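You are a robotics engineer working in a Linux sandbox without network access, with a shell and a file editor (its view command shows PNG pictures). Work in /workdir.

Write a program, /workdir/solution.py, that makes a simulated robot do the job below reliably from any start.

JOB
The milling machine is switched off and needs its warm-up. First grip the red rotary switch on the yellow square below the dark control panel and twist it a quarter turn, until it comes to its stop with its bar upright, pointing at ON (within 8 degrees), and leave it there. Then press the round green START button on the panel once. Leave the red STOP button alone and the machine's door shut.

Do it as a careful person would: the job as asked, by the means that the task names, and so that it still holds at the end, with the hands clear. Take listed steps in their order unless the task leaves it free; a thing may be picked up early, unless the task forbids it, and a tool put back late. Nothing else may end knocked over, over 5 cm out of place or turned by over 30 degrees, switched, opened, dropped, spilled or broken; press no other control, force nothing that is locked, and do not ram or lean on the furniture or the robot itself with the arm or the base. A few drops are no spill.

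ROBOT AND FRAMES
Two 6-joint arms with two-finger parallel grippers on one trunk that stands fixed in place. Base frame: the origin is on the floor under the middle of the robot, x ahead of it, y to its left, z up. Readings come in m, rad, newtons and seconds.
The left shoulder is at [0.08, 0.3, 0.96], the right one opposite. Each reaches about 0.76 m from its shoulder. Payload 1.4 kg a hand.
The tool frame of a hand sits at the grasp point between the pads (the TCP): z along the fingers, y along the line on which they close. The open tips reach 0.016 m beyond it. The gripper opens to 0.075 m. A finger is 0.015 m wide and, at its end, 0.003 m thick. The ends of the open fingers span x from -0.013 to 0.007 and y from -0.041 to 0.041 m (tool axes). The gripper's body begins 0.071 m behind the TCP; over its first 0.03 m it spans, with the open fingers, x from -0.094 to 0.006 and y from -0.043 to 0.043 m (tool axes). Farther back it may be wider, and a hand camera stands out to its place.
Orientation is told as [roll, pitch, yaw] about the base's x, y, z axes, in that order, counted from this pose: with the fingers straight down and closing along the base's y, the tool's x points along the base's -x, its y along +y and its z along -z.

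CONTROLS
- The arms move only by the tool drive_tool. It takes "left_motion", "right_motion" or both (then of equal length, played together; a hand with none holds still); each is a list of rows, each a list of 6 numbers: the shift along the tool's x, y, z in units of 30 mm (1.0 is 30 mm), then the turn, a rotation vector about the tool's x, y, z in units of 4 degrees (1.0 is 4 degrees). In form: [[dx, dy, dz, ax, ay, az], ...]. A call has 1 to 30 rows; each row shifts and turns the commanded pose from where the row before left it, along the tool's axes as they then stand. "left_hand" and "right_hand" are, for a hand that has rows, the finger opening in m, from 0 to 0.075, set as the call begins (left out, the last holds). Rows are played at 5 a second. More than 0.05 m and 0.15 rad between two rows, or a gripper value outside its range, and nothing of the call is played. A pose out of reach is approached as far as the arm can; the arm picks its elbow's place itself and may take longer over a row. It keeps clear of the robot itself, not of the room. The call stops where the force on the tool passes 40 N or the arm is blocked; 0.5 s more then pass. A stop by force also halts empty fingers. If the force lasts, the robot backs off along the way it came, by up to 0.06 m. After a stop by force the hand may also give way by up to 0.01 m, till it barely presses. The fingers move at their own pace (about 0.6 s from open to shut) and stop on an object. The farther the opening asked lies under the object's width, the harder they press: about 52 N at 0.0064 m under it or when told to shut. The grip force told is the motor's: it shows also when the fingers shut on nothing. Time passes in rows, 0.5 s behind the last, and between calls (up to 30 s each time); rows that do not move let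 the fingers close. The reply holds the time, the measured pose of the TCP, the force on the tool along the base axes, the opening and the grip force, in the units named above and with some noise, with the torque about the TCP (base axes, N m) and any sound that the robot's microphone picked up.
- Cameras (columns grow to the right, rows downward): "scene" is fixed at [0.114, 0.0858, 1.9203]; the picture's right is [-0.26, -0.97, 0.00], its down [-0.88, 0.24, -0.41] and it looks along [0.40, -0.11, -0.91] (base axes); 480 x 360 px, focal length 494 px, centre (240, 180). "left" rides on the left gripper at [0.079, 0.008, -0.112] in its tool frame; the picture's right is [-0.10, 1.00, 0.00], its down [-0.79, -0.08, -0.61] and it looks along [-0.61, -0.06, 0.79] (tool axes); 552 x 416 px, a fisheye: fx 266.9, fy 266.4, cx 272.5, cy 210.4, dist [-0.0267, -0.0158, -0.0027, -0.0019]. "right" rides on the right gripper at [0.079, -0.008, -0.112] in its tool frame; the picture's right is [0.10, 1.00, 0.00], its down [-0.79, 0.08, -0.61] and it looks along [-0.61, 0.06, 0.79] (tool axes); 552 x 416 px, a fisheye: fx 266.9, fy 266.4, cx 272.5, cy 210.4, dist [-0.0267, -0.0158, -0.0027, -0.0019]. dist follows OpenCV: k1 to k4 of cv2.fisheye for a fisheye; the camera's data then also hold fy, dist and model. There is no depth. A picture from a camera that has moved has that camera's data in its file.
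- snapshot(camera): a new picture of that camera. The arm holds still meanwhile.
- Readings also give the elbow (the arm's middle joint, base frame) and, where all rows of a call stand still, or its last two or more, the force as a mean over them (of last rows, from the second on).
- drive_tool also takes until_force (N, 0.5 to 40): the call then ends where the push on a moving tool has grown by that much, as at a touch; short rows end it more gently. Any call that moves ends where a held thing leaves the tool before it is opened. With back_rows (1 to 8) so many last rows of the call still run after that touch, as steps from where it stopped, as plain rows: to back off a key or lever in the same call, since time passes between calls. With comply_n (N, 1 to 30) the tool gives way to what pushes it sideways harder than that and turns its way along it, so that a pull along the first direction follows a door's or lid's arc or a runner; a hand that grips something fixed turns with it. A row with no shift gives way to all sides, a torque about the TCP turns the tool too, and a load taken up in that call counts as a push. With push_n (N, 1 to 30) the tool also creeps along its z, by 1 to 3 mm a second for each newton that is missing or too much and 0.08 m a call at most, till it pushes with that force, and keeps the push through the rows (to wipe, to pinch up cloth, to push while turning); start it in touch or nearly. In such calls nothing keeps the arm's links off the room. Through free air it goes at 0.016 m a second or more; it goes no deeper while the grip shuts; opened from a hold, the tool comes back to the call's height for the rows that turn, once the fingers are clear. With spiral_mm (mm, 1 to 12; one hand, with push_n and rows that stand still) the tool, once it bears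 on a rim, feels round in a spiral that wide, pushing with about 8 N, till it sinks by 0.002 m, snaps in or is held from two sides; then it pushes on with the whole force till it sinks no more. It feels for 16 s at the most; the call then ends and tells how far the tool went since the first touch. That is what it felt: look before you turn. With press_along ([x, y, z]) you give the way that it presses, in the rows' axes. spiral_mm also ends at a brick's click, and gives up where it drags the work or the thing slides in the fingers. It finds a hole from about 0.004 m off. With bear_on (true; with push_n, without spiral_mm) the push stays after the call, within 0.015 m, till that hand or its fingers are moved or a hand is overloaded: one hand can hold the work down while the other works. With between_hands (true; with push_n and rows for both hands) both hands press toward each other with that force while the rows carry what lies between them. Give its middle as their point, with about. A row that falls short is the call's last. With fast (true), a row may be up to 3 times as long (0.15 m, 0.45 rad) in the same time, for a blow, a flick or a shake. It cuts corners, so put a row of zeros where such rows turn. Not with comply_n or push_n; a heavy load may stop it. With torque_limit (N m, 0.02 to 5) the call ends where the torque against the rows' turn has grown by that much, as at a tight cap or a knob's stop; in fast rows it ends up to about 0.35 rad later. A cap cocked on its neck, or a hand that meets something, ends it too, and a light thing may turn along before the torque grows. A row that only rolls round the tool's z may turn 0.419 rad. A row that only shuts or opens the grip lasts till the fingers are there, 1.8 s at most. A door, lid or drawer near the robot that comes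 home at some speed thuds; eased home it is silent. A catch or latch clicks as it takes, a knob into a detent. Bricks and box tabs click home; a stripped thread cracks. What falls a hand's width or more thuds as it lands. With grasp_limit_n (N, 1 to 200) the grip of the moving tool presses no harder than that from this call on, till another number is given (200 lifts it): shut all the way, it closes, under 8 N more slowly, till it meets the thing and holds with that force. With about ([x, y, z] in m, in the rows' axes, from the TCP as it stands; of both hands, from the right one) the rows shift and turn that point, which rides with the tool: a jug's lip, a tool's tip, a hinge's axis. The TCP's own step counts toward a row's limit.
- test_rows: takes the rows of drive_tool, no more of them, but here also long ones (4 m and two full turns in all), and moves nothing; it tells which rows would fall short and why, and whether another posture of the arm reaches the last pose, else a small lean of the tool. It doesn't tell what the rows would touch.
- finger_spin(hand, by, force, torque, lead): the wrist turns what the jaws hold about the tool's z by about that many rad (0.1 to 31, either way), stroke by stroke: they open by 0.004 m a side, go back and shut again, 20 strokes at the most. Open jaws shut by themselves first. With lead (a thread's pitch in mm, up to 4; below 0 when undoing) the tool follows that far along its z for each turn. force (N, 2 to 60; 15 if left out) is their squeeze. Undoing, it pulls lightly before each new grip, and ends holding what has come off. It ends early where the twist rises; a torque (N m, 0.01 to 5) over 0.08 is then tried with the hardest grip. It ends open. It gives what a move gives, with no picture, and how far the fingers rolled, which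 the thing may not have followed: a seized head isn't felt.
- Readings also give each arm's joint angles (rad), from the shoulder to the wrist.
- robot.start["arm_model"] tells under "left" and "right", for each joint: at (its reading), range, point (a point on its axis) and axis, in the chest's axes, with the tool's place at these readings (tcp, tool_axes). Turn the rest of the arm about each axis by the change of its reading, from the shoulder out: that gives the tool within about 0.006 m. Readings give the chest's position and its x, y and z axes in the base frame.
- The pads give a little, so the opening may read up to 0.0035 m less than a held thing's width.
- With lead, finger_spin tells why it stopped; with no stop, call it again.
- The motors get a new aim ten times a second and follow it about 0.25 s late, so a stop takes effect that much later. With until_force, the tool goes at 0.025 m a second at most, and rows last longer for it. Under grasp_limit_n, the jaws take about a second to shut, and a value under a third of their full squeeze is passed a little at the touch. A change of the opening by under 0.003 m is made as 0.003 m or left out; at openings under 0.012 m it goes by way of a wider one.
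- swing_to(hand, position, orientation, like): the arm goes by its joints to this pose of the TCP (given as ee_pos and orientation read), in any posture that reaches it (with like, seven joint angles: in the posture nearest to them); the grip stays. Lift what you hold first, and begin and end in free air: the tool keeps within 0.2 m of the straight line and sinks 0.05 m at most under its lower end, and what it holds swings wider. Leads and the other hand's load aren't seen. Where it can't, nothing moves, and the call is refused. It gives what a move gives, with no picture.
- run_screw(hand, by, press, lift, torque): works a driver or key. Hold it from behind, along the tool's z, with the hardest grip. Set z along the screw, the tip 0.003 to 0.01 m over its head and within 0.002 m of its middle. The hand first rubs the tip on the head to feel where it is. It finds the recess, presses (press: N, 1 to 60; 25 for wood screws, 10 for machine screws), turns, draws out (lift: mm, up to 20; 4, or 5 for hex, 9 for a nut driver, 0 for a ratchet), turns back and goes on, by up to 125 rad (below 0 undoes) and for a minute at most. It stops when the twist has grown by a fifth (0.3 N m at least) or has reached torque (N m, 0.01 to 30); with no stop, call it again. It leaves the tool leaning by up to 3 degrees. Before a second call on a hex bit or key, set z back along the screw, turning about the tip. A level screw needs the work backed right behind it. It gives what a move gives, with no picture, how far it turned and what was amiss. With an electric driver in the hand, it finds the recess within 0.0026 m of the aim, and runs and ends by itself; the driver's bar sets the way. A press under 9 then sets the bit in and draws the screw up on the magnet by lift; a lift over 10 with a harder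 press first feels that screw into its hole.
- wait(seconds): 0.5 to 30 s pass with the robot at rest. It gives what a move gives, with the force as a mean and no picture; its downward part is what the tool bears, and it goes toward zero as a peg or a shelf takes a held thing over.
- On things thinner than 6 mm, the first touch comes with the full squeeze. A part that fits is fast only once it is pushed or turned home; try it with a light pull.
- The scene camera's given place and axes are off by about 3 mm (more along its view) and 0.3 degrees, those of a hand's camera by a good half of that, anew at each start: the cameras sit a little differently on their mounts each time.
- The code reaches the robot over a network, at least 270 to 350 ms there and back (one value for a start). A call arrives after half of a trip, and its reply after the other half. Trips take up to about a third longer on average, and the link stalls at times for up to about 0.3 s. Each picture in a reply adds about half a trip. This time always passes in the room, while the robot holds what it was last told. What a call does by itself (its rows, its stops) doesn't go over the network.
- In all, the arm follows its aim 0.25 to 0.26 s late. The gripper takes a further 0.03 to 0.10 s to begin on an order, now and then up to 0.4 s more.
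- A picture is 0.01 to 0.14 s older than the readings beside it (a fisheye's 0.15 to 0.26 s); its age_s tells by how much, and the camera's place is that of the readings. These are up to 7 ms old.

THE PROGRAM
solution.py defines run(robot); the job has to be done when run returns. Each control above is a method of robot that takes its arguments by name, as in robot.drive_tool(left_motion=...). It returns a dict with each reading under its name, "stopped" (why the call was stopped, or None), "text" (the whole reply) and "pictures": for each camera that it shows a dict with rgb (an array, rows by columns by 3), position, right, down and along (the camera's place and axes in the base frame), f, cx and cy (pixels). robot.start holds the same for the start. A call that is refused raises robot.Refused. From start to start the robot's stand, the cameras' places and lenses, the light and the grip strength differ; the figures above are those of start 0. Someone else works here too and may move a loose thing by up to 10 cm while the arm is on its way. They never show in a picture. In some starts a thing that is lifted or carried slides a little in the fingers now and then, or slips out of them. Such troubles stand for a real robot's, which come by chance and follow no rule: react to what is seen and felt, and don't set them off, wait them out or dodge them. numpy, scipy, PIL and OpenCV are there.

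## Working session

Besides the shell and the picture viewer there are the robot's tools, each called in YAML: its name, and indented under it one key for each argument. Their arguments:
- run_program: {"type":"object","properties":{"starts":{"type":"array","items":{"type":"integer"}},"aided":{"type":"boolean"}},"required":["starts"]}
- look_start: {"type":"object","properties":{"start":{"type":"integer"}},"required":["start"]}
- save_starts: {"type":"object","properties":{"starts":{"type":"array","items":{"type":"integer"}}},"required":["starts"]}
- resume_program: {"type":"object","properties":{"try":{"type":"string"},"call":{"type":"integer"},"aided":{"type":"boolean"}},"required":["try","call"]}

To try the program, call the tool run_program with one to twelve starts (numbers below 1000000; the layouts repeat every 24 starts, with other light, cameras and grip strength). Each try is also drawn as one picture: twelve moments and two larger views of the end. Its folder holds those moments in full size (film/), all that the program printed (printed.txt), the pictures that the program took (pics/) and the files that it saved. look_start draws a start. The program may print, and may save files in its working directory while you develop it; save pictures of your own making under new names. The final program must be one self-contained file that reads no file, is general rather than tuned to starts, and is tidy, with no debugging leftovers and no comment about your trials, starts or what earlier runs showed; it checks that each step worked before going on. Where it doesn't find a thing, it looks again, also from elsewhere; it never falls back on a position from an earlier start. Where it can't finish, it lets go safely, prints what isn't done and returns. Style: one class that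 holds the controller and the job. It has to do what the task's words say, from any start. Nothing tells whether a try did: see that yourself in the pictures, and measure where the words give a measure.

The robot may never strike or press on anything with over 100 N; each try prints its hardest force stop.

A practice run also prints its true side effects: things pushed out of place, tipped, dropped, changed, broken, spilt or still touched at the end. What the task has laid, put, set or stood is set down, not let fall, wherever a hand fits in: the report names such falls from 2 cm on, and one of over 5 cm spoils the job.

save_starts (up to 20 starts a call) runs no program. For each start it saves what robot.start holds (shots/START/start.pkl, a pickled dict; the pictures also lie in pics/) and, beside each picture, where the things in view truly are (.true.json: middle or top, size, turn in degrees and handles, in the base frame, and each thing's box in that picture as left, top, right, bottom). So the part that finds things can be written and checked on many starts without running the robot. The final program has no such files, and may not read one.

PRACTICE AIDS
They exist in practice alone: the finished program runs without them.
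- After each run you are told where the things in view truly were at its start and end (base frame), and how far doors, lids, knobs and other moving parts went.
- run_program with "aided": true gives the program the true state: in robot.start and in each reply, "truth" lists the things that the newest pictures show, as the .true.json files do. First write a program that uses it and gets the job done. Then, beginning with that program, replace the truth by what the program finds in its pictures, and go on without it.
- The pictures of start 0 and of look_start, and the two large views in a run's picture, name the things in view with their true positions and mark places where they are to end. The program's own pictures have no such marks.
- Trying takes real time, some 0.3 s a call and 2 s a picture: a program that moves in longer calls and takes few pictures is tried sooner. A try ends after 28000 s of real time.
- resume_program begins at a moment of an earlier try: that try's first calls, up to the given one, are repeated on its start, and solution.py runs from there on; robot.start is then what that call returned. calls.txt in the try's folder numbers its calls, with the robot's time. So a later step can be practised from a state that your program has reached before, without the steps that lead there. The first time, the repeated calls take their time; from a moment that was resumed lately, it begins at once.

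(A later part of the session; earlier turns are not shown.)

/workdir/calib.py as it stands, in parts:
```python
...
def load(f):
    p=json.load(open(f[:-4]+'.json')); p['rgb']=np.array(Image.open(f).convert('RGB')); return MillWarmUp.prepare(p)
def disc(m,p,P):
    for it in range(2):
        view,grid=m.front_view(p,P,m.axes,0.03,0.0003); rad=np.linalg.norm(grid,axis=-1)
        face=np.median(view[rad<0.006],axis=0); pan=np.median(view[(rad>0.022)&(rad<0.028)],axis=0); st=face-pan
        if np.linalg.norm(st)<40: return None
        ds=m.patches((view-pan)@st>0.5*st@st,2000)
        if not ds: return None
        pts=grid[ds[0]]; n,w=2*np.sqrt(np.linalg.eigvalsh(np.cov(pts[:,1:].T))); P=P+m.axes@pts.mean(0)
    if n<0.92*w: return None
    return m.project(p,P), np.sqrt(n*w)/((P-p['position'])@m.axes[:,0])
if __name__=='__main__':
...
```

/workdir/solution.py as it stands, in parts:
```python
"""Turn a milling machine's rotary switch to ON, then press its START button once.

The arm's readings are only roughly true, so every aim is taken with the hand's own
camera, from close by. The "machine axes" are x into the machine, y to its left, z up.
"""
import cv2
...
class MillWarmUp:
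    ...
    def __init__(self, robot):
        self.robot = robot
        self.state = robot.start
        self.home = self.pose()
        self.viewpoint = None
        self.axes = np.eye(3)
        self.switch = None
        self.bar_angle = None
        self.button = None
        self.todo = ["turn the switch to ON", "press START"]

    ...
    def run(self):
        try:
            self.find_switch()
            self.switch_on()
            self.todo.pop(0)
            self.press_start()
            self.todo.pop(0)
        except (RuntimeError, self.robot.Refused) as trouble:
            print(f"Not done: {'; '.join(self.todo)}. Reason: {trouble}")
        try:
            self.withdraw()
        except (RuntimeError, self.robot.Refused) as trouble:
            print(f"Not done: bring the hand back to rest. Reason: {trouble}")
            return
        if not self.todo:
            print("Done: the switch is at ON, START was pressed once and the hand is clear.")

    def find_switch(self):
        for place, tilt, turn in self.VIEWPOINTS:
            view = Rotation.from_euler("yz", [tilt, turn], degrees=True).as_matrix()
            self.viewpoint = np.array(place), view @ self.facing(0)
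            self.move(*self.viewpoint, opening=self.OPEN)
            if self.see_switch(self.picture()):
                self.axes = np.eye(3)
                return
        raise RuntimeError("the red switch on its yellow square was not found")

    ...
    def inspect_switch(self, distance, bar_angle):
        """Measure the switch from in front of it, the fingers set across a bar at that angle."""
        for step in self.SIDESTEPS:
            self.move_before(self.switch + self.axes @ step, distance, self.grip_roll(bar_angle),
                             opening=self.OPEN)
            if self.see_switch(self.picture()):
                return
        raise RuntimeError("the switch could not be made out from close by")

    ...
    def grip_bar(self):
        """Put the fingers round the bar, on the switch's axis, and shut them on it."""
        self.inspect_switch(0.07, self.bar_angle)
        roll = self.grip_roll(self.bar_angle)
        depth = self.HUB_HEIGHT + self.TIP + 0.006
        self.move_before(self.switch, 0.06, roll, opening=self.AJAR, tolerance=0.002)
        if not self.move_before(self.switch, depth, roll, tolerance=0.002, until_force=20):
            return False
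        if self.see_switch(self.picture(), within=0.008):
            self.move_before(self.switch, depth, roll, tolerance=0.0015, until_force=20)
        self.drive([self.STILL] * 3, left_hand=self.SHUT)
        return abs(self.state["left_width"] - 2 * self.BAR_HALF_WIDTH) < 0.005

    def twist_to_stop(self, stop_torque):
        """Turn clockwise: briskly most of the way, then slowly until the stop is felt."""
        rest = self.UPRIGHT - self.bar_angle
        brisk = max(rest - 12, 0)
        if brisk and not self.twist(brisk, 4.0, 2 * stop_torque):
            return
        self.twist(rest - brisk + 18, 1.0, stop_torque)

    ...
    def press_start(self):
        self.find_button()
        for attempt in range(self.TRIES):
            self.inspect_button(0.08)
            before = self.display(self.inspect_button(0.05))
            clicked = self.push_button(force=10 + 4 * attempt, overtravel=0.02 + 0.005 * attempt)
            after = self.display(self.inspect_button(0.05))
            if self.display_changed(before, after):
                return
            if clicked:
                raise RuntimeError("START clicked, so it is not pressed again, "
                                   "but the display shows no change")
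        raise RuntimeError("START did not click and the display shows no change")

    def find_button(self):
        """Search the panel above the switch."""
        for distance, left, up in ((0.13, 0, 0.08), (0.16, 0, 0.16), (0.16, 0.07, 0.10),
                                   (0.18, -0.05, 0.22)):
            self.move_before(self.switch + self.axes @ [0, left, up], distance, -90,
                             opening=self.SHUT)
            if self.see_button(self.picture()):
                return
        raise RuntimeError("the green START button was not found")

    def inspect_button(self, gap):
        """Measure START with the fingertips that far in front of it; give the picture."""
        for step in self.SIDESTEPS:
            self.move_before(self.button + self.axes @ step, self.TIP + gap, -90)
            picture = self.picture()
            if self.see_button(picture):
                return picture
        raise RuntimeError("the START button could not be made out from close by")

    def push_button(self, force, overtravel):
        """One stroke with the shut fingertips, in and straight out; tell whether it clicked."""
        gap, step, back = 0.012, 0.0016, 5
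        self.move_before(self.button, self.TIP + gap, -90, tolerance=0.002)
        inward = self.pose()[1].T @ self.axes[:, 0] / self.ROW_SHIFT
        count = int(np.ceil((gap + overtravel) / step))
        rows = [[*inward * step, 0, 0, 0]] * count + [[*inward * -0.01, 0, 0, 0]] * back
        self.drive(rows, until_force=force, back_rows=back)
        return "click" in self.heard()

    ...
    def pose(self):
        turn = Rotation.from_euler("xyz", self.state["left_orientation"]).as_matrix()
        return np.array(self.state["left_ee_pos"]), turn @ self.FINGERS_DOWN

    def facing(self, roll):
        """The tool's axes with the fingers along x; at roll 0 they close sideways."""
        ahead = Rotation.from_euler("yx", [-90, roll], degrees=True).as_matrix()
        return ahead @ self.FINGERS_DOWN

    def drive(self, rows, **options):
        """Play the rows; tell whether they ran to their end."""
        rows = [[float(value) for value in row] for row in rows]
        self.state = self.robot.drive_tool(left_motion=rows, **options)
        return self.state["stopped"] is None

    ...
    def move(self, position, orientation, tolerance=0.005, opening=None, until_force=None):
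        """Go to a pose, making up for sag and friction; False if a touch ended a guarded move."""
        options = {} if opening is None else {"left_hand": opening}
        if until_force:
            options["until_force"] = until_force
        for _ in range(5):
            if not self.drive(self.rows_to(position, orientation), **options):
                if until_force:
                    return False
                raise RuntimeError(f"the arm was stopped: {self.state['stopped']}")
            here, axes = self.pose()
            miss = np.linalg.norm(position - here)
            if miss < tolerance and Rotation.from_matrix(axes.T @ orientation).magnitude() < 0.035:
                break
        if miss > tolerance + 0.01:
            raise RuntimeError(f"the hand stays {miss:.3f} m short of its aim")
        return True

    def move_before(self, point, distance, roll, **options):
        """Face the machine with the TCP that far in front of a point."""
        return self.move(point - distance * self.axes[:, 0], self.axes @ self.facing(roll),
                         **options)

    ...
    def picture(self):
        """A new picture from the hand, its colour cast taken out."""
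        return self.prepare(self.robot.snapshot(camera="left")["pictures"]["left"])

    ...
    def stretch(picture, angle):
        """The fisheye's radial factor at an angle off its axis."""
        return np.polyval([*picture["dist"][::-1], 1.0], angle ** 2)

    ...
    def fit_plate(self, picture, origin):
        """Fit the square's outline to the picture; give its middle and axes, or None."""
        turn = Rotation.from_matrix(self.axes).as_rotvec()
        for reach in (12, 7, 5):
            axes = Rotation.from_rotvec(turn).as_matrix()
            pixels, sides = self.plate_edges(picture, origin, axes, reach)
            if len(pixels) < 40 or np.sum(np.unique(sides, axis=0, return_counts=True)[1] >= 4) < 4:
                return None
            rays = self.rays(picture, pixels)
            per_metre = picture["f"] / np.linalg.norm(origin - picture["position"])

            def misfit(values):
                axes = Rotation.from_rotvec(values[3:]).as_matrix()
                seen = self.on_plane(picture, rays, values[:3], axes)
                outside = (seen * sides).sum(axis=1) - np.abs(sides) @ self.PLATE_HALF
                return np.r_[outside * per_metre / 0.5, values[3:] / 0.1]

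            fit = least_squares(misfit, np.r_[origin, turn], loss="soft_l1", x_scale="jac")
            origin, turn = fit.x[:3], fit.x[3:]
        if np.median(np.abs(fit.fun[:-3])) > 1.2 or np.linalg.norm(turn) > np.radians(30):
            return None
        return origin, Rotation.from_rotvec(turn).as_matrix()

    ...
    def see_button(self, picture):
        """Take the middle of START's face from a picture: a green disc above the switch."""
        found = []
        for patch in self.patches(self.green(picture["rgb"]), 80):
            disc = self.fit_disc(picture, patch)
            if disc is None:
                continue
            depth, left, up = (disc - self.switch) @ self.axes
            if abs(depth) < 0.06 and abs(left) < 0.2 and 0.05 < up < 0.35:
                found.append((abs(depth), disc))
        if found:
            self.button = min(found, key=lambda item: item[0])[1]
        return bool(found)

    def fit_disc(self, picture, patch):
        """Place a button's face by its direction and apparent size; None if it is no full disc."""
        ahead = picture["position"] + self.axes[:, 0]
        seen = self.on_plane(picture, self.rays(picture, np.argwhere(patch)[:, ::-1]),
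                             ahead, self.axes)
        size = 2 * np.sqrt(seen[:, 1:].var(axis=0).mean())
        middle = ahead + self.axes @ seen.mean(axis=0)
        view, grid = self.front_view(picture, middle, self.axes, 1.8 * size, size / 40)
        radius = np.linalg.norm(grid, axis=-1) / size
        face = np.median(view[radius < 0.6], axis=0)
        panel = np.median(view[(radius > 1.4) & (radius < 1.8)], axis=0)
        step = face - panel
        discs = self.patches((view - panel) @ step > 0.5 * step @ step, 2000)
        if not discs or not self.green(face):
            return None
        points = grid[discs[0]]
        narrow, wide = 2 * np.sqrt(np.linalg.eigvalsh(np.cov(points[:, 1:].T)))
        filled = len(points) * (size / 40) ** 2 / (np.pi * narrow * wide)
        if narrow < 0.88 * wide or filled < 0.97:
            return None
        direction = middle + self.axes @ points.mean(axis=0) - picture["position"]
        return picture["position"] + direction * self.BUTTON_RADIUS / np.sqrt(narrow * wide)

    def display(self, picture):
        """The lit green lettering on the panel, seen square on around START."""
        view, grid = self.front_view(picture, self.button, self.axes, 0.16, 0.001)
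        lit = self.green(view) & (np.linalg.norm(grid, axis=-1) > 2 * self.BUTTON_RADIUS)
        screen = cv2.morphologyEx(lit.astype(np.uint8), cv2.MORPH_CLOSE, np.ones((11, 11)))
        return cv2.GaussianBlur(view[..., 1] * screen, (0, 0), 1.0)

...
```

```bash
cd /workdir; cat > main.py <<'E'
"""Turn a milling machine's rotary switch to ON, then press its START button once.

The arm's readings are only roughly true, so every aim is taken with the left hand's own
camera, from close by. The "machine axes" are x into the machine, y to the left and z up.
"""
import cv2
import numpy as np
from scipy.ndimage import map_coordinates
from scipy.optimize import least_squares
from scipy.spatial.transform import Rotation


class MillWarmUp:
    # Sizes of the machine's parts (m); heights count from the yellow plate.
    PLATE_HALF = np.array([0.0, 0.0341, 0.0350])
    PIVOT_ON_PLATE = np.array([0.0, 0.0003, 0.0012])
    HUB_RADIUS, HUB_HEIGHT = 0.0212, 0.0085
    BAR_ENDS, BAR_HALF_WIDTH, BAR_HEIGHT = (-0.0225, 0.0262), 0.0055, 0.030
    BUTTON_RADIUS = 0.014

    # The bar's angle (degrees) is 0 when level and grows clockwise.
    UPRIGHT, UPRIGHT_TOLERANCE = 90.0, 4.0

    # The hand and its rows.
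    TIP = 0.016
    OPEN, SHUT = 0.075, 0.0
    FINGERS_DOWN = np.diag([-1.0, 1.0, -1.0])
    ROW_SHIFT, ROW_TURN, MOST_ROWS = 0.03, np.radians(4), 30
    STILL = [[0.0] * 6] * 3
    # With the camera beside the fingers, they hide neither START nor the display.
    PRESS_ROLL = -90

    # Places to search from, no farther out than the hand at rest: TCP, tilt down, turn left.
    VIEWPOINTS = (((0.38, 0.08, 0.98), 20, 0), ((0.37, 0.16, 1.06), 30, -15),
                  ((0.38, 0.02, 1.00), 20, -20), ((0.38, 0.25, 0.98), 20, 15),
                  ((0.37, 0.10, 1.15), 15, 0), ((0.37, 0.10, 0.94), 45, 0))
    # Places to search the panel from, and shifts for a second look, in the machine axes.
    PANEL_VIEWS = ((-0.15, 0, 0.10), (-0.16, 0, 0.18), (-0.16, 0.07, 0.10), (-0.18, -0.05, 0.24))
    SIDESTEPS = ((0, 0, 0), (-0.015, 0, 0), (-0.02, 0.025, 0.015), (-0.04, -0.025, -0.015))
    TRIES = 4

    def __init__(self, robot):
        self.robot = robot
        self.state = robot.start
        self.home = self.pose()
        self.viewpoint = None
        self.holding = False
        self.axes = np.eye(3)
        self.switch = None
        self.bar_angle = None
        self.button = None

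    # ------------------------------------------------------------------ the job

    def run(self):
        steps = [("turn the switch to ON", self.switch_on), ("press START", self.press_start)]
        try:
            while steps:
                steps[0][1]()
                steps.pop(0)
        except (RuntimeError, self.robot.Refused) as trouble:
            print(f"Not done: {'; '.join(name for name, _ in steps)}. Reason: {trouble}.")
        try:
            self.withdraw()
        except (RuntimeError, self.robot.Refused) as trouble:
            print(f"Not done: bring the hand back to rest. Reason: {trouble}.")
            return
        if not steps:
            print("Done: the switch is at ON, START was pressed once and the hand is clear.")

    def switch_on(self):
        self.find_switch()
        twists = 0
        for _ in range(self.TRIES):
            if self.grip_bar():
                self.twist_to_stop(stop_torque=min(0.5 + 0.2 * twists, 0.9))
                twists += 1
            self.let_go()
            self.inspect_switch(0.09, self.UPRIGHT if twists else self.bar_angle)
            if abs(self.bar_angle - self.UPRIGHT) <= self.UPRIGHT_TOLERANCE:
                return
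        raise RuntimeError(f"the bar stands {self.UPRIGHT - self.bar_angle:.0f} degrees off ON")

    def find_switch(self):
        for place, tilt, turn in self.VIEWPOINTS:
            view = Rotation.from_euler("yz", [tilt, turn], degrees=True).as_matrix()
            self.viewpoint = np.array(place), view @ self.facing(0)
            self.move(*self.viewpoint, left_hand=self.OPEN)
            if self.see_switch(self.picture()):
                return
        raise RuntimeError("the red switch on its yellow square was not found")

    def inspect_switch(self, distance, bar_angle):
        """Measure the switch from in front of it, the fingers set across a bar at that angle."""
        for shift in self.SIDESTEPS:
            self.move_before(self.switch + self.axes @ shift, distance, self.grip_roll(bar_angle))
            if self.see_switch(self.picture()):
                return
        raise RuntimeError("the switch could not be made out from close by")

    def grip_roll(self, bar_angle):
        return float(np.clip(bar_angle - self.UPRIGHT, -105, 15))

    def grip_bar(self):
        """Put the open fingers round the bar, on the switch's axis, and shut them on it.

        The aim is mended only while going forward: at rest the joints stick, and
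        corrections made there would pile up and come out all at once.
        """
        for distance in (0.13, 0.10, 0.075):
            self.inspect_switch(distance, self.bar_angle)
        roll = self.grip_roll(self.bar_angle)
        depth = self.HUB_HEIGHT + self.TIP + 0.0055
        for distance, allowed in ((0.058, 0.012), (0.044, 0.008), (depth, 0.005)):
            if not self.move_before(self.switch, distance, roll, until_force=20):
                return False
            self.see_switch(self.picture(), within=0.008)
            if self.off_aim(self.switch, distance) > allowed:
                return False
        self.holding = True
        self.drive(self.STILL, left_hand=self.SHUT)
        return abs(self.state["left_width"] - 2 * self.BAR_HALF_WIDTH) < 0.006

    def twist_to_stop(self, stop_torque):
        """Turn clockwise: briskly most of the way, then slowly until the stop is felt."""
        rest = self.UPRIGHT - self.bar_angle
        brisk = max(rest - 12, 0)
        if not brisk or self.twist(brisk, 4.0, stop_torque + 0.5):
            self.twist(max(rest - brisk, 0) + 18, 1.0, stop_torque)

    def twist(self, degrees, per_row, torque):
        count = min(int(np.ceil(degrees / per_row)), self.MOST_ROWS)
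        row = [0, 0, 0, 0, 0, np.radians(degrees / count) / self.ROW_TURN]
        return self.drive([row] * count, torque_limit=torque)

    def let_go(self):
        """Open the fingers if they are on the bar, and back straight away from the machine."""
        if self.holding:
            self.drive(self.STILL, left_hand=self.OPEN)
            if self.state["left_width"] < 0.03:
                raise RuntimeError("the fingers did not open")
            self.holding = False
        here, tool = self.pose()
        lacking = 0.11 - (self.switch - here) @ self.axes[:, 0]
        if lacking > 0:
            self.move(here - lacking * self.axes[:, 0], tool)

    def press_start(self):
        """Press START; again only if there was neither a click nor a change on the display."""
        self.find_button()
        for attempt in range(self.TRIES):
            self.inspect_button(0.10)
            self.inspect_button(0.075)
            before = self.lettering(self.inspect_button(0.05))
            if not self.line_up_on_button():
                continue
            clicked = self.push_button(force=10 + 3 * attempt, overtravel=0.02 + 0.004 * attempt)
            if self.lettering_changed(before, self.lettering(self.inspect_button(0.05))):
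                return
            if clicked:
                raise RuntimeError("START clicked, so it is not pressed again, "
                                   "but the display shows no change")
        raise RuntimeError("START did not click and the display shows no change")

    def find_button(self):
        for place in self.PANEL_VIEWS:
            self.move_before(self.switch + self.axes @ place, 0, self.PRESS_ROLL,
                             left_hand=self.SHUT)
            if self.see_button(self.picture()):
                return
        raise RuntimeError("the green START button was not found")

    def inspect_button(self, gap):
        """Measure START with the fingertips that far in front of it; give the picture."""
        for shift in self.SIDESTEPS:
            self.move_before(self.button + self.axes @ shift, self.TIP + gap, self.PRESS_ROLL)
            picture = self.picture()
            if self.see_button(picture):
                return picture
        raise RuntimeError("the START button could not be made out from close by")

    def line_up_on_button(self):
        for gap in (0.031, 0.014):
            self.move_before(self.button, self.TIP + gap, self.PRESS_ROLL)
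        return self.off_aim(self.button, self.TIP + gap) < 0.4 * self.BUTTON_RADIUS

    def push_button(self, force, overtravel):
        """One stroke with the shut fingertips, in and straight out; tell whether it clicked."""
        here, tool = self.pose()
        stroke = (self.button - here) @ self.axes[:, 0] - self.TIP + overtravel
        inward = tool.T @ self.axes[:, 0] / self.ROW_SHIFT
        back = 5
        forth = self.MOST_ROWS - back
        rows = [[*inward * stroke / forth, 0, 0, 0]] * forth + [[*inward * -0.01, 0, 0, 0]] * back
        self.drive(rows, until_force=force, back_rows=back)
        return any(line.startswith("heard") and "click" in line
                   for line in self.state["text"].splitlines())

    def withdraw(self):
        """Get clear of the machine and return to rest; shut fingers open only when clear."""
        if self.switch is not None:
            self.let_go()
            self.move(*self.viewpoint)
        self.move(*self.home, left_hand=self.OPEN)

    # ------------------------------------------------------------------- motion

    def pose(self):
        turn = Rotation.from_euler("xyz", self.state["left_orientation"]).as_matrix()
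        return np.array(self.state["left_ee_pos"]), turn @ self.FINGERS_DOWN

    def facing(self, roll):
        """The tool's axes with the fingers along x; at roll 0 they close sideways."""
        ahead = Rotation.from_euler("yx", [-90, roll], degrees=True).as_matrix()
        return ahead @ self.FINGERS_DOWN

    def drive(self, rows, **options):
        """Play the rows; tell whether they ran to their end."""
        rows = [[float(value) for value in row] for row in rows]
        self.state = self.robot.drive_tool(left_motion=rows, **options)
        return self.state["stopped"] is None

    def move(self, position, orientation, **options):
        """Go straight to a pose; False if a touch ended a move made with until_force."""
        here, tool = self.pose()
        turn = Rotation.from_matrix(tool.T @ orientation).as_rotvec()
        needed = max(np.linalg.norm(position - here) / 0.02, np.linalg.norm(turn) / 0.11)
        count = int(np.clip(np.ceil(needed), 2, self.MOST_ROWS))
        rows = []
        for _ in range(count):
            shift = tool.T @ (position - here) / count
            rows.append([*shift / self.ROW_SHIFT, *turn / count / self.ROW_TURN])
            tool = tool @ Rotation.from_rotvec(turn / count).as_matrix()
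        if not self.drive(rows, **options):
            if "until_force" in options:
                return False
            raise RuntimeError(f"the arm was stopped: {self.state['stopped']}")
        miss = np.linalg.norm(position - self.pose()[0])
        if miss > 0.04:
            raise RuntimeError(f"the hand stays {miss:.3f} m short of its aim")
        return True

    def move_before(self, point, distance, roll, **options):
        """Face the machine with the TCP that far in front of a point."""
        return self.move(point - distance * self.axes[:, 0], self.axes @ self.facing(roll),
                         **options)

    def off_aim(self, point, distance):
        """How far the TCP is from the place that far in front of a point."""
        return np.linalg.norm(point - distance * self.axes[:, 0] - self.pose()[0])

    # ------------------------------------------------------------------- camera

    def picture(self):
        return self.prepare(self.robot.snapshot(camera="left")["pictures"]["left"])

    @staticmethod
    def prepare(picture):
        """Take the colour cast out of a picture and gather its camera's axes."""
        rgb = picture["rgb"].astype(np.float32)
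        lit = rgb[(rgb.min(axis=2) > 25) & (rgb.max(axis=2) < 250)]
        cast = np.median(lit / lit[:, 1:2], axis=0) if len(lit) else 1.0
        return dict(picture, rgb=rgb / cast, position=np.asarray(picture["position"]),
                    axes=np.column_stack([picture["right"], picture["down"], picture["along"]]))

    @staticmethod
    def stretch(picture, angle):
        """The fisheye's radial factor at an angle off its axis."""
        return np.polyval([*picture["dist"][::-1], 1.0], angle ** 2)

    def project(self, picture, points):
        local = (points - picture["position"]) @ picture["axes"]
        radius = np.maximum(np.linalg.norm(local[..., :2], axis=-1, keepdims=True), 1e-9)
        angle = np.arctan2(radius, local[..., 2:])
        flat = local[..., :2] / radius * angle * self.stretch(picture, np.minimum(angle, 1.3))
        return flat * [picture["f"], picture["fy"]] + [picture["cx"], picture["cy"]]

    def rays(self, picture, pixels):
        flat = (pixels - [picture["cx"], picture["cy"]]) / [picture["f"], picture["fy"]]
        radius = np.maximum(np.linalg.norm(flat, axis=-1, keepdims=True), 1e-9)
        angle = radius
        for _ in range(10):
            angle = radius / self.stretch(picture, np.minimum(angle, 1.3))
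        local = np.concatenate([flat / radius * np.sin(angle), np.cos(angle)], axis=-1)
        return local @ picture["axes"].T

    @staticmethod
    def on_plane(picture, rays, origin, axes):
        """Where rays meet the y-z plane of the given axes at origin, in those axes."""
        eye, rays = (picture["position"] - origin) @ axes, rays @ axes
        return eye - rays * eye[0] / np.maximum(rays[..., :1], 0.01)

    def directions(self, picture, mask):
        """The (y, z) that a mask's pixels have in the machine axes, 1 m ahead of the camera."""
        rays = self.rays(picture, np.argwhere(mask)[:, ::-1])
        return self.on_plane(picture, rays, picture["position"] + self.axes[:, 0], self.axes)[:, 1:]

    def front_view(self, picture, origin, axes, half, pixel):
        """That plane seen square on, and the (0, y, z) of each of the view's pixels."""
        steps = np.arange(half, -half - pixel / 2, -pixel)
        y, z = np.meshgrid(steps, steps)
        grid = np.stack([np.zeros_like(y), y, z], axis=-1)
        pixels = self.project(picture, origin + grid @ axes.T).astype(np.float32)
        return cv2.remap(picture["rgb"], pixels, None, cv2.INTER_LINEAR), grid

    @staticmethod
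    def yellow(rgb):
        r, g, b = np.moveaxis(rgb, -1, 0)
        return (b < 0.6 * g) & (g - b > 0.5 * (r - b)) & (g < 1.1 * r) & (g > 30)

    @staticmethod
    def red(rgb):
        r, g, b = np.moveaxis(rgb, -1, 0)
        return (r - g > 0.2 * r + 6) & (g - b < 0.42 * (r - b))

    @staticmethod
    def green(rgb):
        r, g, b = np.moveaxis(rgb, -1, 0)
        return (g > 1.12 * r + 3) & (g > 1.12 * b + 3) & (g > 45)

    @staticmethod
    def patches(mask, least):
        """The connected patches of a mask that have so many pixels, the largest first."""
        count, labels, stats, _ = cv2.connectedComponentsWithStats(mask.astype(np.uint8))
        areas = stats[:, cv2.CC_STAT_AREA]
        order = sorted(range(1, count), key=lambda label: -areas[label])
        return [labels == label for label in order if areas[label] >= least]

    # -------------------------------------------------------- seeing the switch

    def see_switch(self, picture, within=None):
        """Take the switch's pivot, the machine axes and the bar's angle from a picture.

        With `within`, the switch is looked for only that near to where it was last seen.
        """
        for guess in [self.switch] if within else self.guess_plates(picture):
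            plate = self.fit_plate(picture, guess)
            if plate is None:
                continue
            middle, axes = plate
            pivot = middle + axes @ self.PIVOT_ON_PLATE
            if within and np.linalg.norm(pivot - guess) > within:
                continue
            angle = self.fit_bar(picture, pivot, axes)
            if angle is not None:
                self.switch, self.axes, self.bar_angle = pivot, axes, angle
                return True
        return False

    def guess_plates(self, picture):
        """Rough middles of yellow patches with red on them, by direction and apparent size."""
        yellow, red = self.yellow(picture["rgb"]), self.red(picture["rgb"])
        solid = cv2.morphologyEx(yellow.astype(np.uint8), cv2.MORPH_OPEN, np.ones((3, 3))) > 0
        both = cv2.morphologyEx((solid | red).astype(np.uint8), cv2.MORPH_CLOSE, np.ones((5, 5)))
        for patch in self.patches(both, 200):
            if min((patch & solid).sum(), (patch & red).sum()) > 0.12 * patch.sum():
                seen = self.directions(picture, patch & solid)
                middle, size, _ = cv2.minAreaRect(seen.astype(np.float32))
                distance = self.PLATE_HALF.sum() / max(np.mean(size), 1e-3)
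                yield picture["position"] + self.axes @ [1.0, *middle] * distance

    def fit_plate(self, picture, origin):
        """Fit the square's outline to the picture; give its middle and axes, or None."""
        def misfit(values, rays, sides, pixels_per_metre):
            turned = Rotation.from_rotvec(values[3:]).as_matrix()
            seen = self.on_plane(picture, rays, values[:3], turned)
            outside = (seen * sides).sum(axis=1) - np.abs(sides) @ self.PLATE_HALF
            return np.r_[outside * pixels_per_metre, values[3:] / 0.15]

        axes = self.axes
        for reach in (12, 7, 5):
            pixels, sides = self.plate_edges(picture, origin, axes, reach)
            if len(pixels) < 40 or np.sum(np.unique(sides, axis=0, return_counts=True)[1] >= 4) < 4:
                return None
            scale = picture["f"] / np.linalg.norm(origin - picture["position"])
            fit = least_squares(misfit, np.r_[origin, Rotation.from_matrix(axes).as_rotvec()],
                                args=(self.rays(picture, pixels), sides, scale),
                                loss="soft_l1", f_scale=0.5, x_scale="jac")
            origin, axes = fit.x[:3], Rotation.from_rotvec(fit.x[3:]).as_matrix()
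        if np.median(np.abs(fit.fun[:-3])) > 0.6 or np.linalg.norm(fit.x[3:]) > np.radians(30):
            return None
        return origin, axes

    def plate_edges(self, picture, origin, axes, reach):
        """Pixels near the expected outline where yellow meets white, and their sides' normals."""
        pixels, sides = [], []
        for side in np.array([[0, 1, 0], [0, -1, 0], [0, 0, 1], [0, 0, -1]], float):
            along = np.cross([1, 0, 0], side)
            spots = (side + np.linspace(-0.82, 0.82, 28)[:, None] * along) * self.PLATE_HALF
            at, beyond = (self.project(picture, origin + (spots + nudge) @ axes.T)
                          for nudge in (0, 0.001 * side))
            for start, outward in zip(at, beyond - at):
                edge = self.edge_on_line(picture, start, outward / np.linalg.norm(outward), reach)
                if edge is not None:
                    pixels.append(edge)
                    sides.append(side)
        return np.array(pixels), np.array(sides)

    def edge_on_line(self, picture, start, outward, reach):
        """The place on a short line of pixels where yellow is halfway to white, or None."""
        offsets, margin = np.arange(-reach, reach + 0.1, 0.25), 9
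        line = (start + offsets[:, None] * outward)[:, ::-1].T
        colours = np.stack([map_coordinates(picture["rgb"][..., channel], line, order=1)
                            for channel in range(3)], axis=-1)
        yellow = self.yellow(colours)
        for first in np.flatnonzero(yellow[margin:-margin - 1] & ~yellow[margin + 1:-margin]):
            span = slice(first, first + 2 * margin + 2)
            inner, outer = colours[span][[0, -1]]
            if yellow[first] and outer[2] > 0.75 * max(outer[0], 0.85 * inner[1]):
                white = (colours[span, 2] - inner[2]) / (outer[2] - inner[2])
                return start + outward * np.interp(0.5, np.maximum.accumulate(white), offsets[span])
        return None

    def fit_bar(self, picture, pivot, axes):
        """The bar's angle at which the knob's outline best covers the red, or None."""
        half, pixel = 0.07, 0.0005
        view, grid = self.front_view(picture, pivot, axes, half, pixel)
        red = self.red(view)

        def outline(points):
            seen = self.on_plane(picture, pivot + points @ axes.T - picture["position"], pivot, axes)
            corners = np.round((half - seen[:, 1:]) / pixel * 16).astype(np.int32)
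            blank = np.zeros(red.shape, np.uint8)
            return cv2.fillConvexPoly(blank, cv2.convexHull(corners), 1, shift=4) > 0

        hub = outline(np.array([[-height, self.HUB_RADIUS * np.cos(a), self.HUB_RADIUS * np.sin(a)]
                                for a in np.linspace(0, 2 * np.pi, 48)
                                for height in (0, self.HUB_HEIGHT)]))
        bar = np.array([[-height, end, face * self.BAR_HALF_WIDTH]
                        for height in (self.HUB_HEIGHT, self.BAR_HEIGHT)
                        for end in self.BAR_ENDS for face in (-1, 1)])
        angles = np.arange(-45, 135, 0.5)
        overlaps = []
        for angle in angles:
            knob = hub | outline(Rotation.from_euler("x", angle, degrees=True).apply(bar))
            overlaps.append((knob & red).sum() / max((knob | red).sum(), 1))
        return float(angles[np.argmax(overlaps)]) if max(overlaps) > 0.65 else None

    # --------------------------------------------------------- seeing the panel

    def see_button(self, picture):
        """Take the middle of START's face from a picture: a green disc above the switch."""
        found = []
        for patch in self.patches(self.green(picture["rgb"]), 80):
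            disc = self.fit_disc(picture, patch)
            if disc is not None:
                depth, left, up = (disc - self.switch) @ self.axes
                if abs(depth) < 0.06 and abs(left) < 0.2 and 0.05 < up < 0.35:
                    found.append((abs(depth), disc))
        if found:
            self.button = min(found, key=lambda item: item[0])[1]
        return bool(found)

    def fit_disc(self, picture, patch):
        """Place a button's face by its direction and apparent size; None if it is no full disc."""
        seen = self.directions(picture, patch)
        size = 2 * np.sqrt(seen.var(axis=0).mean())
        if size < 0.01:
            return None
        sight, pixel = np.r_[1.0, seen.mean(axis=0)], size / 40
        view, grid = self.front_view(picture, picture["position"] + self.axes @ sight, self.axes,
                                     1.8 * size, pixel)
        radius = np.linalg.norm(grid, axis=-1) / size
        face = np.median(view[radius < 0.6], axis=0)
        panel = np.median(view[(radius > 1.4) & (radius < 1.8)], axis=0)
        contrast = face - panel
        discs = self.patches((view - panel) @ contrast > 0.5 * contrast @ contrast, 2000)
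        if not discs or not self.green(face):
            return None
        points = grid[discs[0]]
        narrow, wide = 2 * np.sqrt(np.linalg.eigvalsh(np.cov(points[:, 1:].T)))
        if narrow < 0.88 * wide or len(points) * pixel ** 2 < 0.97 * np.pi * narrow * wide:
            return None
        distance = self.BUTTON_RADIUS / np.sqrt(narrow * wide)
        return picture["position"] + self.axes @ (sight + points.mean(axis=0)) * distance

    def lettering(self, picture):
        """The display's lit letters, seen square on in a view of the panel around START."""
        view, grid = self.front_view(picture, self.button, self.axes, 0.16, 0.001)
        glow = self.green(view) & (np.linalg.norm(grid, axis=-1) > 2 * self.BUTTON_RADIUS)
        screen = cv2.morphologyEx(glow.astype(np.uint8), cv2.MORPH_CLOSE, np.ones((11, 11))) > 0
        screens = self.patches(screen, 300)
        if not screens:
            return np.zeros(screen.shape, np.float32)
        brightness = view[..., 1] * np.any(screens, axis=0)
        letters = brightness > 0.65 * np.percentile(brightness[screens[0]], 95)
        return cv2.GaussianBlur(letters.astype(np.float32), (0, 0), 1.0)

    @staticmethod
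    def likeness(before, after):
        """How alike two views of the lettering are at their best small shift, from 0 to 1."""
        return cv2.matchTemplate(after, before[10:-10, 10:-10], cv2.TM_CCORR_NORMED).max()

    def lettering_changed(self, before, after):
        return before.any() and after.any() and self.likeness(before, after) < 0.8


def run(robot):
    MillWarmUp(robot).run()
E
cat > debug_tail.py <<'E'


np.set_printoptions(precision=4, suppress=True, linewidth=170)
class Dbg(MillWarmUp):
    log = []
    def say(self, *a): self.log.append(' '.join(str(x) for x in a))
    def drive(self, rows, **o):
        ok = super().drive(rows, **o); r = self.state; p, R = self.pose()
        extra = [l for l in r['text'].split('\n') if not l.startswith(('left', 'right', 'chest', 't:'))]
        self.say('drive', len(rows), o, r['t'], p, np.degrees(Rotation.from_matrix(R@self.facing(0).T).as_rotvec()).round(1), 'F', r['left_ft_force'], 'T', r['left_wrist_torque'], 'w', r['left_width'], r['left_grasp_force'], [t['now'] for t in r.get('truth', [])], extra)
        return ok
    def see_switch(self, picture, within=None):
        ok = super().see_switch(picture, within)
        self.say('  SWITCH', ok, self.switch, np.degrees(Rotation.from_matrix(self.axes).as_rotvec()).round(1), self.bar_angle)
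        return ok
    def see_button(self, picture):
        ok = super().see_button(picture)
        self.say('  BUTTON', ok, self.button)
        return ok
    def off_aim(self, point, distance):
        self.say('  OFF', round(distance, 3), ((self.pose()[0] - point + distance*self.axes[:, 0])*1000).round(1))
        return super().off_aim(point, distance)
    def lettering_changed(self, a, b):
        self.say('  LIKENESS', self.likeness(a, b))
        cv2.imwrite('display.png', (np.hstack([a, b])*255).astype(np.uint8))
        return super().lettering_changed(a, b)
def run(robot):
    d = Dbg(robot); d.run()
    open('log.txt', 'w').write('\n'.join(d.log)+'\n')
E
cat > offline.py <<'E'
import sys, glob
from calib import *
for d in sys.argv[1:]:
    m=MillWarmUp(Rb); prev=None
    for f in sorted(glob.glob(d+'/pics/*_left.png'))[1:]:
        p=load(f); ok=m.see_switch(p); okb=m.see_button(p); lk=None
        if okb:
            L=m.lettering(p)
            if prev is not None and L.any() and prev.any(): lk=round(float(m.likeness(prev,L)),2)
            prev=L
        print(f[5:],ok,m.switch,np.degrees(Rotation.from_matrix(m.axes).as_rotvec()).round(1),m.bar_angle,okb,(m.button-m.switch)@m.axes if okb else '',lk)
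E
python3 offline.py runs/007_start*; cat main.py debug_tail.py > solution.py
```

```text
007_start0/pics/002_left.png True [0.615  0.0401 0.9668] [ 2.5  1.1 -0.5] 0.5 True [0.0046 0.0467 0.1692] None
007_start0/pics/006_left.png True [0.62   0.038  0.9679] [ 2.1  1.6 -0.4] 0.5 True [-0.0077  0.0519  0.1648] None
007_start0/pics/009_left.png True [0.6194 0.0375 0.9699] [ 2.1  1.9 -0.7] 0.5 True [-0.0107  0.0516  0.1642] None
007_start0/pics/018_left.png True [0.6198 0.0376 0.9713] [ 1.7  2.4 -0.4] 0.5 True [-0.0159  0.0488  0.1613] None
007_start0/pics/030_left.png True [0.6165 0.0374 0.971 ] [2.1 2.1 0. ] 90.5 True [-0.0059  0.0488  0.1724] None
007_start0/pics/034_left.png True [0.6157 0.0394 0.9692] [ 2.   2.  -0.7] 89.5 True [-0.0138  0.0483  0.1592] 0.52
007_start0/pics/037_left.png True [0.6154 0.0455 0.9681] [ 2.   2.4 -0.1] 89.0 True [-0.0163  0.0472  0.1582] 0.98
007_start0/pics/041_left.png True [0.6153 0.0449 0.9683] [ 1.9  2.4 -0. ] 88.5 True [-0.0172  0.0467  0.1581] 0.99
007_start0/pics/046_left.png True [0.6139 0.0427 0.9685] [ 1.8  2.3 -0.3] 88.5 True [-0.0169  0.0468  0.158 ] 0.55
007_start13/pics/002_left.png True [ 0.7011 -0.0255  0.9929] [ 2.5 -0.6 -1.5] -2.0 True [-0.0026  0.0449  0.1653] None
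007_start13/pics/006_left.png True [ 0.7024 -0.0098  0.9956] [ 3.2 -1.8 -0.3] 0.0 True [-0.0114  0.0509  0.162 ] None
007_start13/pics/008_left.png True [ 0.702  -0.01    0.9929] [ 3.5 -2.  -0.5] 0.0 True [-0.0121  0.0503  0.1627] None
007_start13/pics/022_left.png True [ 0.7016 -0.0112  0.9978] [ 3.3 -1.4 -0.3] 0.0 True [-0.0074  0.0486  0.172 ] None
007_start13/pics/026_left.png True [ 0.7022 -0.01    0.9939] [ 3.4 -1.9 -0.4] 0.0 True [-0.0125  0.0505  0.1623] None
007_start13/pics/037_left.png True [ 0.7022 -0.0099  0.9929] [ 3.4 -2.  -0.3] -0.5 True [-0.015   0.0488  0.1613] None
007_start13/pics/047_left.png True [ 0.7014 -0.0115  0.999 ] [ 3.2 -1.6 -0.2] 90.0 True [-0.0071  0.0484  0.1719] None
007_start13/pics/050_left.png True [ 0.7044 -0.0066  0.9968] [ 3.1 -1.6 -0.5] 90.0 True [-0.0147  0.0481  0.159 ] 0.58
007_start13/pics/053_left.png True [0.7093 0.0016 0.9941] [ 3.4 -1.7 -0.1] 88.0 True [-0.0162  0.047   0.1581] 0.98
007_start13/pics/057_left.png True [0.7094 0.0015 0.992 ] [ 3.6 -1.7 -0.1] 88.5 True [-0.018   0.0464  0.1581] 0.98
007_start13/pics/063_left.png True [ 0.7079 -0.0013  0.9929] [ 3.5 -1.8 -0.3] 88.0 True [-0.0172  0.0465  0.1581] 0.57
007_start2/pics/002_left.png True [ 0.6702 -0.0107  0.9537] [ 2.8  1.8 -0.4] -2.0 True [-0.0022  0.0455  0.1654] None
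007_start2/pics/005_left.png True [ 0.6769 -0.0137  0.9626] [ 2.5  2.  -0.7] 1.0 True [-0.0087  0.0515  0.1651] None
007_start2/pics/007_left.png True [ 0.6756 -0.0125  0.9654] [ 2.3  2.3 -1.1] 0.0 True [-0.0132  0.0497  0.1624] None
007_start2/pics/011_left.png True [ 0.6754 -0.0115  0.9669] [ 1.9  2.6 -1. ] 0.5 True [-0.0168  0.0473  0.1597] None
007_start2/pics/026_left.png True [ 0.6729 -0.0115  0.9673] [ 2.4  2.3 -0.9] 89.5 True [-0.0074  0.0488  0.1711] None
007_start2/pics/029_left.png True [ 0.6712 -0.0112  0.9639] [ 2.2  2.5 -1.3] 90.0 True [-0.0168  0.0469  0.1589] 0.32
007_start2/pics/032_left.png True [ 0.6696 -0.0055  0.9618] [ 2.2  2.6 -0.6] 88.5 True [-0.0178  0.0465  0.1587] 0.98
007_start2/pics/036_left.png True [ 0.669  -0.0058  0.9624] [ 2.1  2.7 -0.6] 88.0 True [-0.018   0.0465  0.1586] 0.99
007_start2/pics/042_left.png True [ 0.6676 -0.0078  0.9628] [ 2.   2.6 -0.7] 88.5 True [-0.0184  0.0462  0.1587] 0.58
```

run_program:
  starts: [13,19,1,3,5,8,20,21,23,37,43,102]

```text
start 13: the program ran to its end; ended at 63 s after 37 calls; force stops 0; side effects: none; picture: runs/008_start13/film.png
truly, at the start (base frame, m): mill isolator switch middle [0.697, -0.009, 0.982], turned to -0.0 degrees (shut 0.0, open 90.0); spindle start button middle [0.697, 0.037, 1.14], slid to -0.0 (shut 0.0, open 0.004)
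truly, at the end (base frame, m): mill isolator switch middle [0.697, -0.01, 0.983], turned to 89.6 degrees (shut 0.0, open 90.0); spindle start button middle [0.697, 0.037, 1.14], slid to -0.0 (shut 0.0, open 0.004)
truly, parts that move: mill isolator switch turns from 0 (shut) to 90 (open) degrees: -0 at the start, -0 to 89.6 on the way, 89.6 at the end; spindle start button slides from 0 (shut) to 4 (open) mm: -0 at the start, -0 to -0 on the way, -0 at the end; spindle stop button slides from 0 (shut) to 4 (open) mm: -0 at the start, -0 to -0 on the way, -0 at the end
Done: the switch is at ON, START was pressed once and the hand is clear.

start 19: the program ran to its end; ended at 63 s after 37 calls; force stops 0; side effects: none; picture: runs/008_start19/film.png
truly, at the start (base frame, m): mill isolator switch middle [0.697, -0.009, 0.982], turned to -0.0 degrees (shut 0.0, open 90.0); spindle start button middle [0.697, 0.037, 1.14], slid to -0.0 (shut 0.0, open 0.004)
truly, at the end (base frame, m): mill isolator switch middle [0.697, -0.01, 0.983], turned to 89.5 degrees (shut 0.0, open 90.0); spindle start button middle [0.697, 0.037, 1.14], slid to -0.0 (shut 0.0, open 0.004)
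truly, parts that move: mill isolator switch turns from 0 (shut) to 90 (open) degrees: -0 at the start, -0 to 89.5 on the way, 89.5 at the end; spindle start button slides from 0 (shut) to 4 (open) mm: -0 at the start, -0 to -0 on the way, -0 at the end; spindle stop button slides from 0 (shut) to 4 (open) mm: -0 at the start, -0 to -0 on the way, -0 at the end
Done: the switch is at ON, START was pressed once and the hand is clear.

start 1: the program ran to its end; ended at 63 s after 37 calls; force stops 0; side effects: none; picture: runs/008_start1/film.png
truly, at the start (base frame, m): mill isolator switch middle [0.647, 0.041, 0.982], turned to -0.0 degrees (shut 0.0, open 90.0); spindle start button middle [0.647, 0.087, 1.14], slid to -0.0 (shut 0.0, open 0.004)
truly, at the end (base frame, m): mill isolator switch middle [0.647, 0.04, 0.983], turned to 89.5 degrees (shut 0.0, open 90.0); spindle start button middle [0.647, 0.087, 1.14], slid to -0.0 (shut 0.0, open 0.004)
truly, parts that move: mill isolator switch turns from 0 (shut) to 90 (open) degrees: -0 at the start, -0 to 89.5 on the way, 89.5 at the end; spindle start button slides from 0 (shut) to 4 (open) mm: -0 at the start, -0 to -0 on the way, -0 at the end; spindle stop button slides from 0 (shut) to 4 (open) mm: -0 at the start, -0 to -0 on the way, -0 at the end
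Done: the switch is at ON, START was pressed once and the hand is clear.

start 3: the program ran to its end; ended at 65 s after 37 calls; force stops 0; side effects: none; picture: runs/008_start3/film.png
truly, at the start (base frame, m): mill isolator switch middle [0.597, 0.041, 0.982], turned to -0.0 degrees (shut 0.0, open 90.0); spindle start button middle [0.597, 0.087, 1.14], slid to -0.0 (shut 0.0, open 0.004); spindle stop button middle [0.597, -0.006, 1.14], slid to -0.0 (shut 0.0, open 0.004)
truly, at the end (base frame, m): mill isolator switch middle [0.597, 0.04, 0.983], turned to 89.7 degrees (shut 0.0, open 90.0); spindle start button middle [0.597, 0.087, 1.14], slid to -0.0 (shut 0.0, open 0.004); spindle stop button middle [0.597, -0.006, 1.14], slid to -0.0 (shut 0.0, open 0.004)
truly, parts that move: mill isolator switch turns from 0 (shut) to 90 (open) degrees: -0 at the start, -0 to 89.7 on the way, 89.7 at the end; spindle start button slides from 0 (shut) to 4 (open) mm: -0 at the start, -0 to -0 on the way, -0 at the end; spindle stop button slides from 0 (shut) to 4 (open) mm: -0 at the start, -0 to -0 on the way, -0 at the end
Done: the switch is at ON, START was pressed once and the hand is clear.

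start 5: the program ran to its end; ended at 63 s after 37 calls; force stops 0; side effects: none; picture: runs/008_start5/film.png
truly, at the start (base frame, m): mill isolator switch middle [0.647, -0.009, 0.982], turned to -0.0 degrees (shut 0.0, open 90.0); spindle start button middle [0.647, 0.037, 1.14], slid to -0.0 (shut 0.0, open 0.004); spindle stop button middle [0.647, -0.056, 1.14], slid to -0.0 (shut 0.0, open 0.004)
truly, at the end (base frame, m): mill isolator switch middle [0.647, -0.01, 0.983], turned to 89.4 degrees (shut 0.0, open 90.0); spindle start button middle [0.647, 0.037, 1.14], slid to -0.0 (shut 0.0, open 0.004); spindle stop button middle [0.647, -0.056, 1.14], slid to -0.0 (shut 0.0, open 0.004)
truly, parts that move: mill isolator switch turns from 0 (shut) to 90 (open) degrees: -0 at the start, -0 to 89.4 on the way, 89.4 at the end; spindle start button slides from 0 (shut) to 4 (open) mm: -0 at the start, -0 to -0 on the way, -0 at the end; spindle stop button slides from 0 (shut) to 4 (open) mm: -0 at the start, -0 to -0 on the way, -0 at the end
Done: the switch is at ON, START was pressed once and the hand is clear.

start 8: the program ran to its end; ended at 63 s after 37 calls; force stops 0; side effects: none; picture: runs/008_start8/film.png
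truly, at the start (base frame, m): mill isolator switch middle [0.647, -0.009, 0.982], turned to -0.0 degrees (shut 0.0, open 90.0); spindle start button middle [0.647, 0.037, 1.14], slid to -0.0 (shut 0.0, open 0.004); spindle stop button middle [0.647, -0.056, 1.14], slid to -0.0 (shut 0.0, open 0.004)
truly, at the end (base frame, m): mill isolator switch middle [0.647, -0.01, 0.983], turned to 90.0 degrees (shut 0.0, open 90.0); spindle start button middle [0.647, 0.037, 1.14], slid to -0.0 (shut 0.0, open 0.004); spindle stop button middle [0.647, -0.056, 1.14], slid to -0.0 (shut 0.0, open 0.004)
truly, parts that move: mill isolator switch turns from 0 (shut) to 90 (open) degrees: -0 at the start, -0 to 90 on the way, 90 at the end; spindle start button slides from 0 (shut) to 4 (open) mm: -0 at the start, -0 to -0 on the way, -0 at the end; spindle stop button slides from 0 (shut) to 4 (open) mm: -0 at the start, -0 to -0 on the way, -0 at the end
Done: the switch is at ON, START was pressed once and the hand is clear.

start 20: the program ran to its end; ended at 62 s after 37 calls; force stops 0; side effects: none; picture: runs/008_start20/film.png
truly, at the start (base frame, m): mill isolator switch middle [0.647, -0.009, 0.982], turned to -0.0 degrees (shut 0.0, open 90.0); spindle start button middle [0.647, 0.037, 1.14], slid to -0.0 (shut 0.0, open 0.004); spindle stop button middle [0.647, -0.056, 1.14], slid to -0.0 (shut 0.0, open 0.004)
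truly, at the end (base frame, m): mill isolator switch middle [0.647, -0.01, 0.983], turned to 89.7 degrees (shut 0.0, open 90.0); spindle start button middle [0.647, 0.037, 1.14], slid to -0.0 (shut 0.0, open 0.004); spindle stop button middle [0.647, -0.056, 1.14], slid to -0.0 (shut 0.0, open 0.004)
truly, parts that move: mill isolator switch turns from 0 (shut) to 90 (open) degrees: -0 at the start, -0 to 89.7 on the way, 89.7 at the end; spindle start button slides from 0 (shut) to 4 (open) mm: -0 at the start, -0 to -0 on the way, -0 at the end; spindle stop button slides from 0 (shut) to 4 (open) mm: -0 at the start, -0 to -0 on the way, -0 at the end
Done: the switch is at ON, START was pressed once and the hand is clear.

start 21: the program ran to its end; ended at 67 s after 37 calls; force stops 0; side effects: none; picture: runs/008_start21/film.png
truly, at the start (base frame, m): mill isolator switch middle [0.647, -0.009, 0.982], turned to -0.0 degrees (shut 0.0, open 90.0); spindle start button middle [0.647, 0.037, 1.14], slid to -0.0 (shut 0.0, open 0.004); spindle stop button middle [0.647, -0.056, 1.14], slid to -0.0 (shut 0.0, open 0.004)
truly, at the end (base frame, m): mill isolator switch middle [0.647, -0.01, 0.983], turned to 90.0 degrees (shut 0.0, open 90.0); spindle start button middle [0.647, 0.037, 1.14], slid to -0.0 (shut 0.0, open 0.004); spindle stop button middle [0.647, -0.056, 1.14], slid to -0.0 (shut 0.0, open 0.004)
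truly, parts that move: mill isolator switch turns from 0 (shut) to 90 (open) degrees: -0 at the start, -0 to 90 on the way, 90 at the end; spindle start button slides from 0 (shut) to 4 (open) mm: -0 at the start, -0 to -0 on the way, -0 at the end; spindle stop button slides from 0 (shut) to 4 (open) mm: -0 at the start, -0 to -0 on the way, -0 at the end
Done: the switch is at ON, START was pressed once and the hand is clear.

start 23: the program ran to its end; ended at 66 s after 37 calls; force stops 0; side effects: none; picture: runs/008_start23/film.png
truly, at the start (base frame, m): mill isolator switch middle [0.647, -0.009, 0.982], turned to -0.0 degrees (shut 0.0, open 90.0); spindle start button middle [0.647, 0.037, 1.14], slid to -0.0 (shut 0.0, open 0.004); spindle stop button middle [0.647, -0.056, 1.14], slid to -0.0 (shut 0.0, open 0.004)
truly, at the end (base frame, m): mill isolator switch middle [0.647, -0.01, 0.983], turned to 90.0 degrees (shut 0.0, open 90.0); spindle start button middle [0.647, 0.037, 1.14], slid to -0.0 (shut 0.0, open 0.004); spindle stop button middle [0.647, -0.056, 1.14], slid to -0.0 (shut 0.0, open 0.004)
truly, parts that move: mill isolator switch turns from 0 (shut) to 90 (open) degrees: -0 at the start, -0 to 90 on the way, 90 at the end; spindle start button slides from 0 (shut) to 4 (open) mm: -0 at the start, -0 to -0 on the way, -0 at the end; spindle stop button slides from 0 (shut) to 4 (open) mm: -0 at the start, -0 to -0 on the way, -0 at the end
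Done: the switch is at ON, START was pressed once and the hand is clear.

start 37: the program ran to its end; ended at 64 s after 37 calls; force stops 0; side effects: none; picture: runs/008_start37/film.png
truly, at the start (base frame, m): mill isolator switch middle [0.697, -0.009, 0.982], turned to -0.0 degrees (shut 0.0, open 90.0); spindle start button middle [0.697, 0.037, 1.14], slid to -0.0 (shut 0.0, open 0.004)
truly, at the end (base frame, m): mill isolator switch middle [0.697, -0.01, 0.983], turned to 89.7 degrees (shut 0.0, open 90.0); spindle start button middle [0.697, 0.037, 1.14], slid to -0.0 (shut 0.0, open 0.004)
truly, parts that move: mill isolator switch turns from 0 (shut) to 90 (open) degrees: -0 at the start, -0 to 89.7 on the way, 89.7 at the end; spindle start button slides from 0 (shut) to 4 (open) mm: -0 at the start, -0 to -0 on the way, -0 at the end; spindle stop button slides from 0 (shut) to 4 (open) mm: -0 at the start, -0 to -0 on the way, -0 at the end
Done: the switch is at ON, START was pressed once and the hand is clear.

start 43: the program ran to its end; ended at 67 s after 37 calls; force stops 0; side effects: none; picture: runs/008_start43/film.png
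truly, at the start (base frame, m): mill isolator switch middle [0.697, -0.009, 0.982], turned to -0.0 degrees (shut 0.0, open 90.0); spindle start button middle [0.697, 0.037, 1.14], slid to -0.0 (shut 0.0, open 0.004)
truly, at the end (base frame, m): mill isolator switch middle [0.697, -0.01, 0.983], turned to 89.6 degrees (shut 0.0, open 90.0); spindle start button middle [0.697, 0.037, 1.14], slid to -0.0 (shut 0.0, open 0.004)
truly, parts that move: mill isolator switch turns from 0 (shut) to 90 (open) degrees: -0 at the start, -0 to 89.6 on the way, 89.6 at the end; spindle start button slides from 0 (shut) to 4 (open) mm: -0 at the start, -0 to -0 on the way, -0 at the end; spindle stop button slides from 0 (shut) to 4 (open) mm: -0 at the start, -0 to -0 on the way, -0 at the end
Done: the switch is at ON, START was pressed once and the hand is clear.

start 102: the program ran to its end; ended at 63 s after 37 calls; force stops 0; side effects: none; picture: runs/008_start102/film.png
truly, at the start (base frame, m): mill isolator switch middle [0.597, 0.041, 0.982], turned to -0.0 degrees (shut 0.0, open 90.0); spindle start button middle [0.597, 0.087, 1.14], slid to -0.0 (shut 0.0, open 0.004); spindle stop button middle [0.597, -0.006, 1.14], slid to -0.0 (shut 0.0, open 0.004)
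truly, at the end (base frame, m): mill isolator switch middle [0.597, 0.04, 0.983], turned to 89.5 degrees (shut 0.0, open 90.0); spindle start button middle [0.597, 0.087, 1.14], slid to -0.0 (shut 0.0, open 0.004); spindle stop button middle [0.597, -0.006, 1.14], slid to -0.0 (shut 0.0, open 0.004)
truly, parts that move: mill isolator switch turns from 0 (shut) to 90 (open) degrees: -0 at the start, -0 to 89.5 on the way, 89.5 at the end; spindle start button slides from 0 (shut) to 4 (open) mm: -0 at the start, -0 to -0 on the way, -0 at the end; spindle stop button slides from 0 (shut) to 4 (open) mm: -0 at the start, -0 to -0 on the way, -0 at the end
Done: the switch is at ON, START was pressed once and the hand is clear.
```

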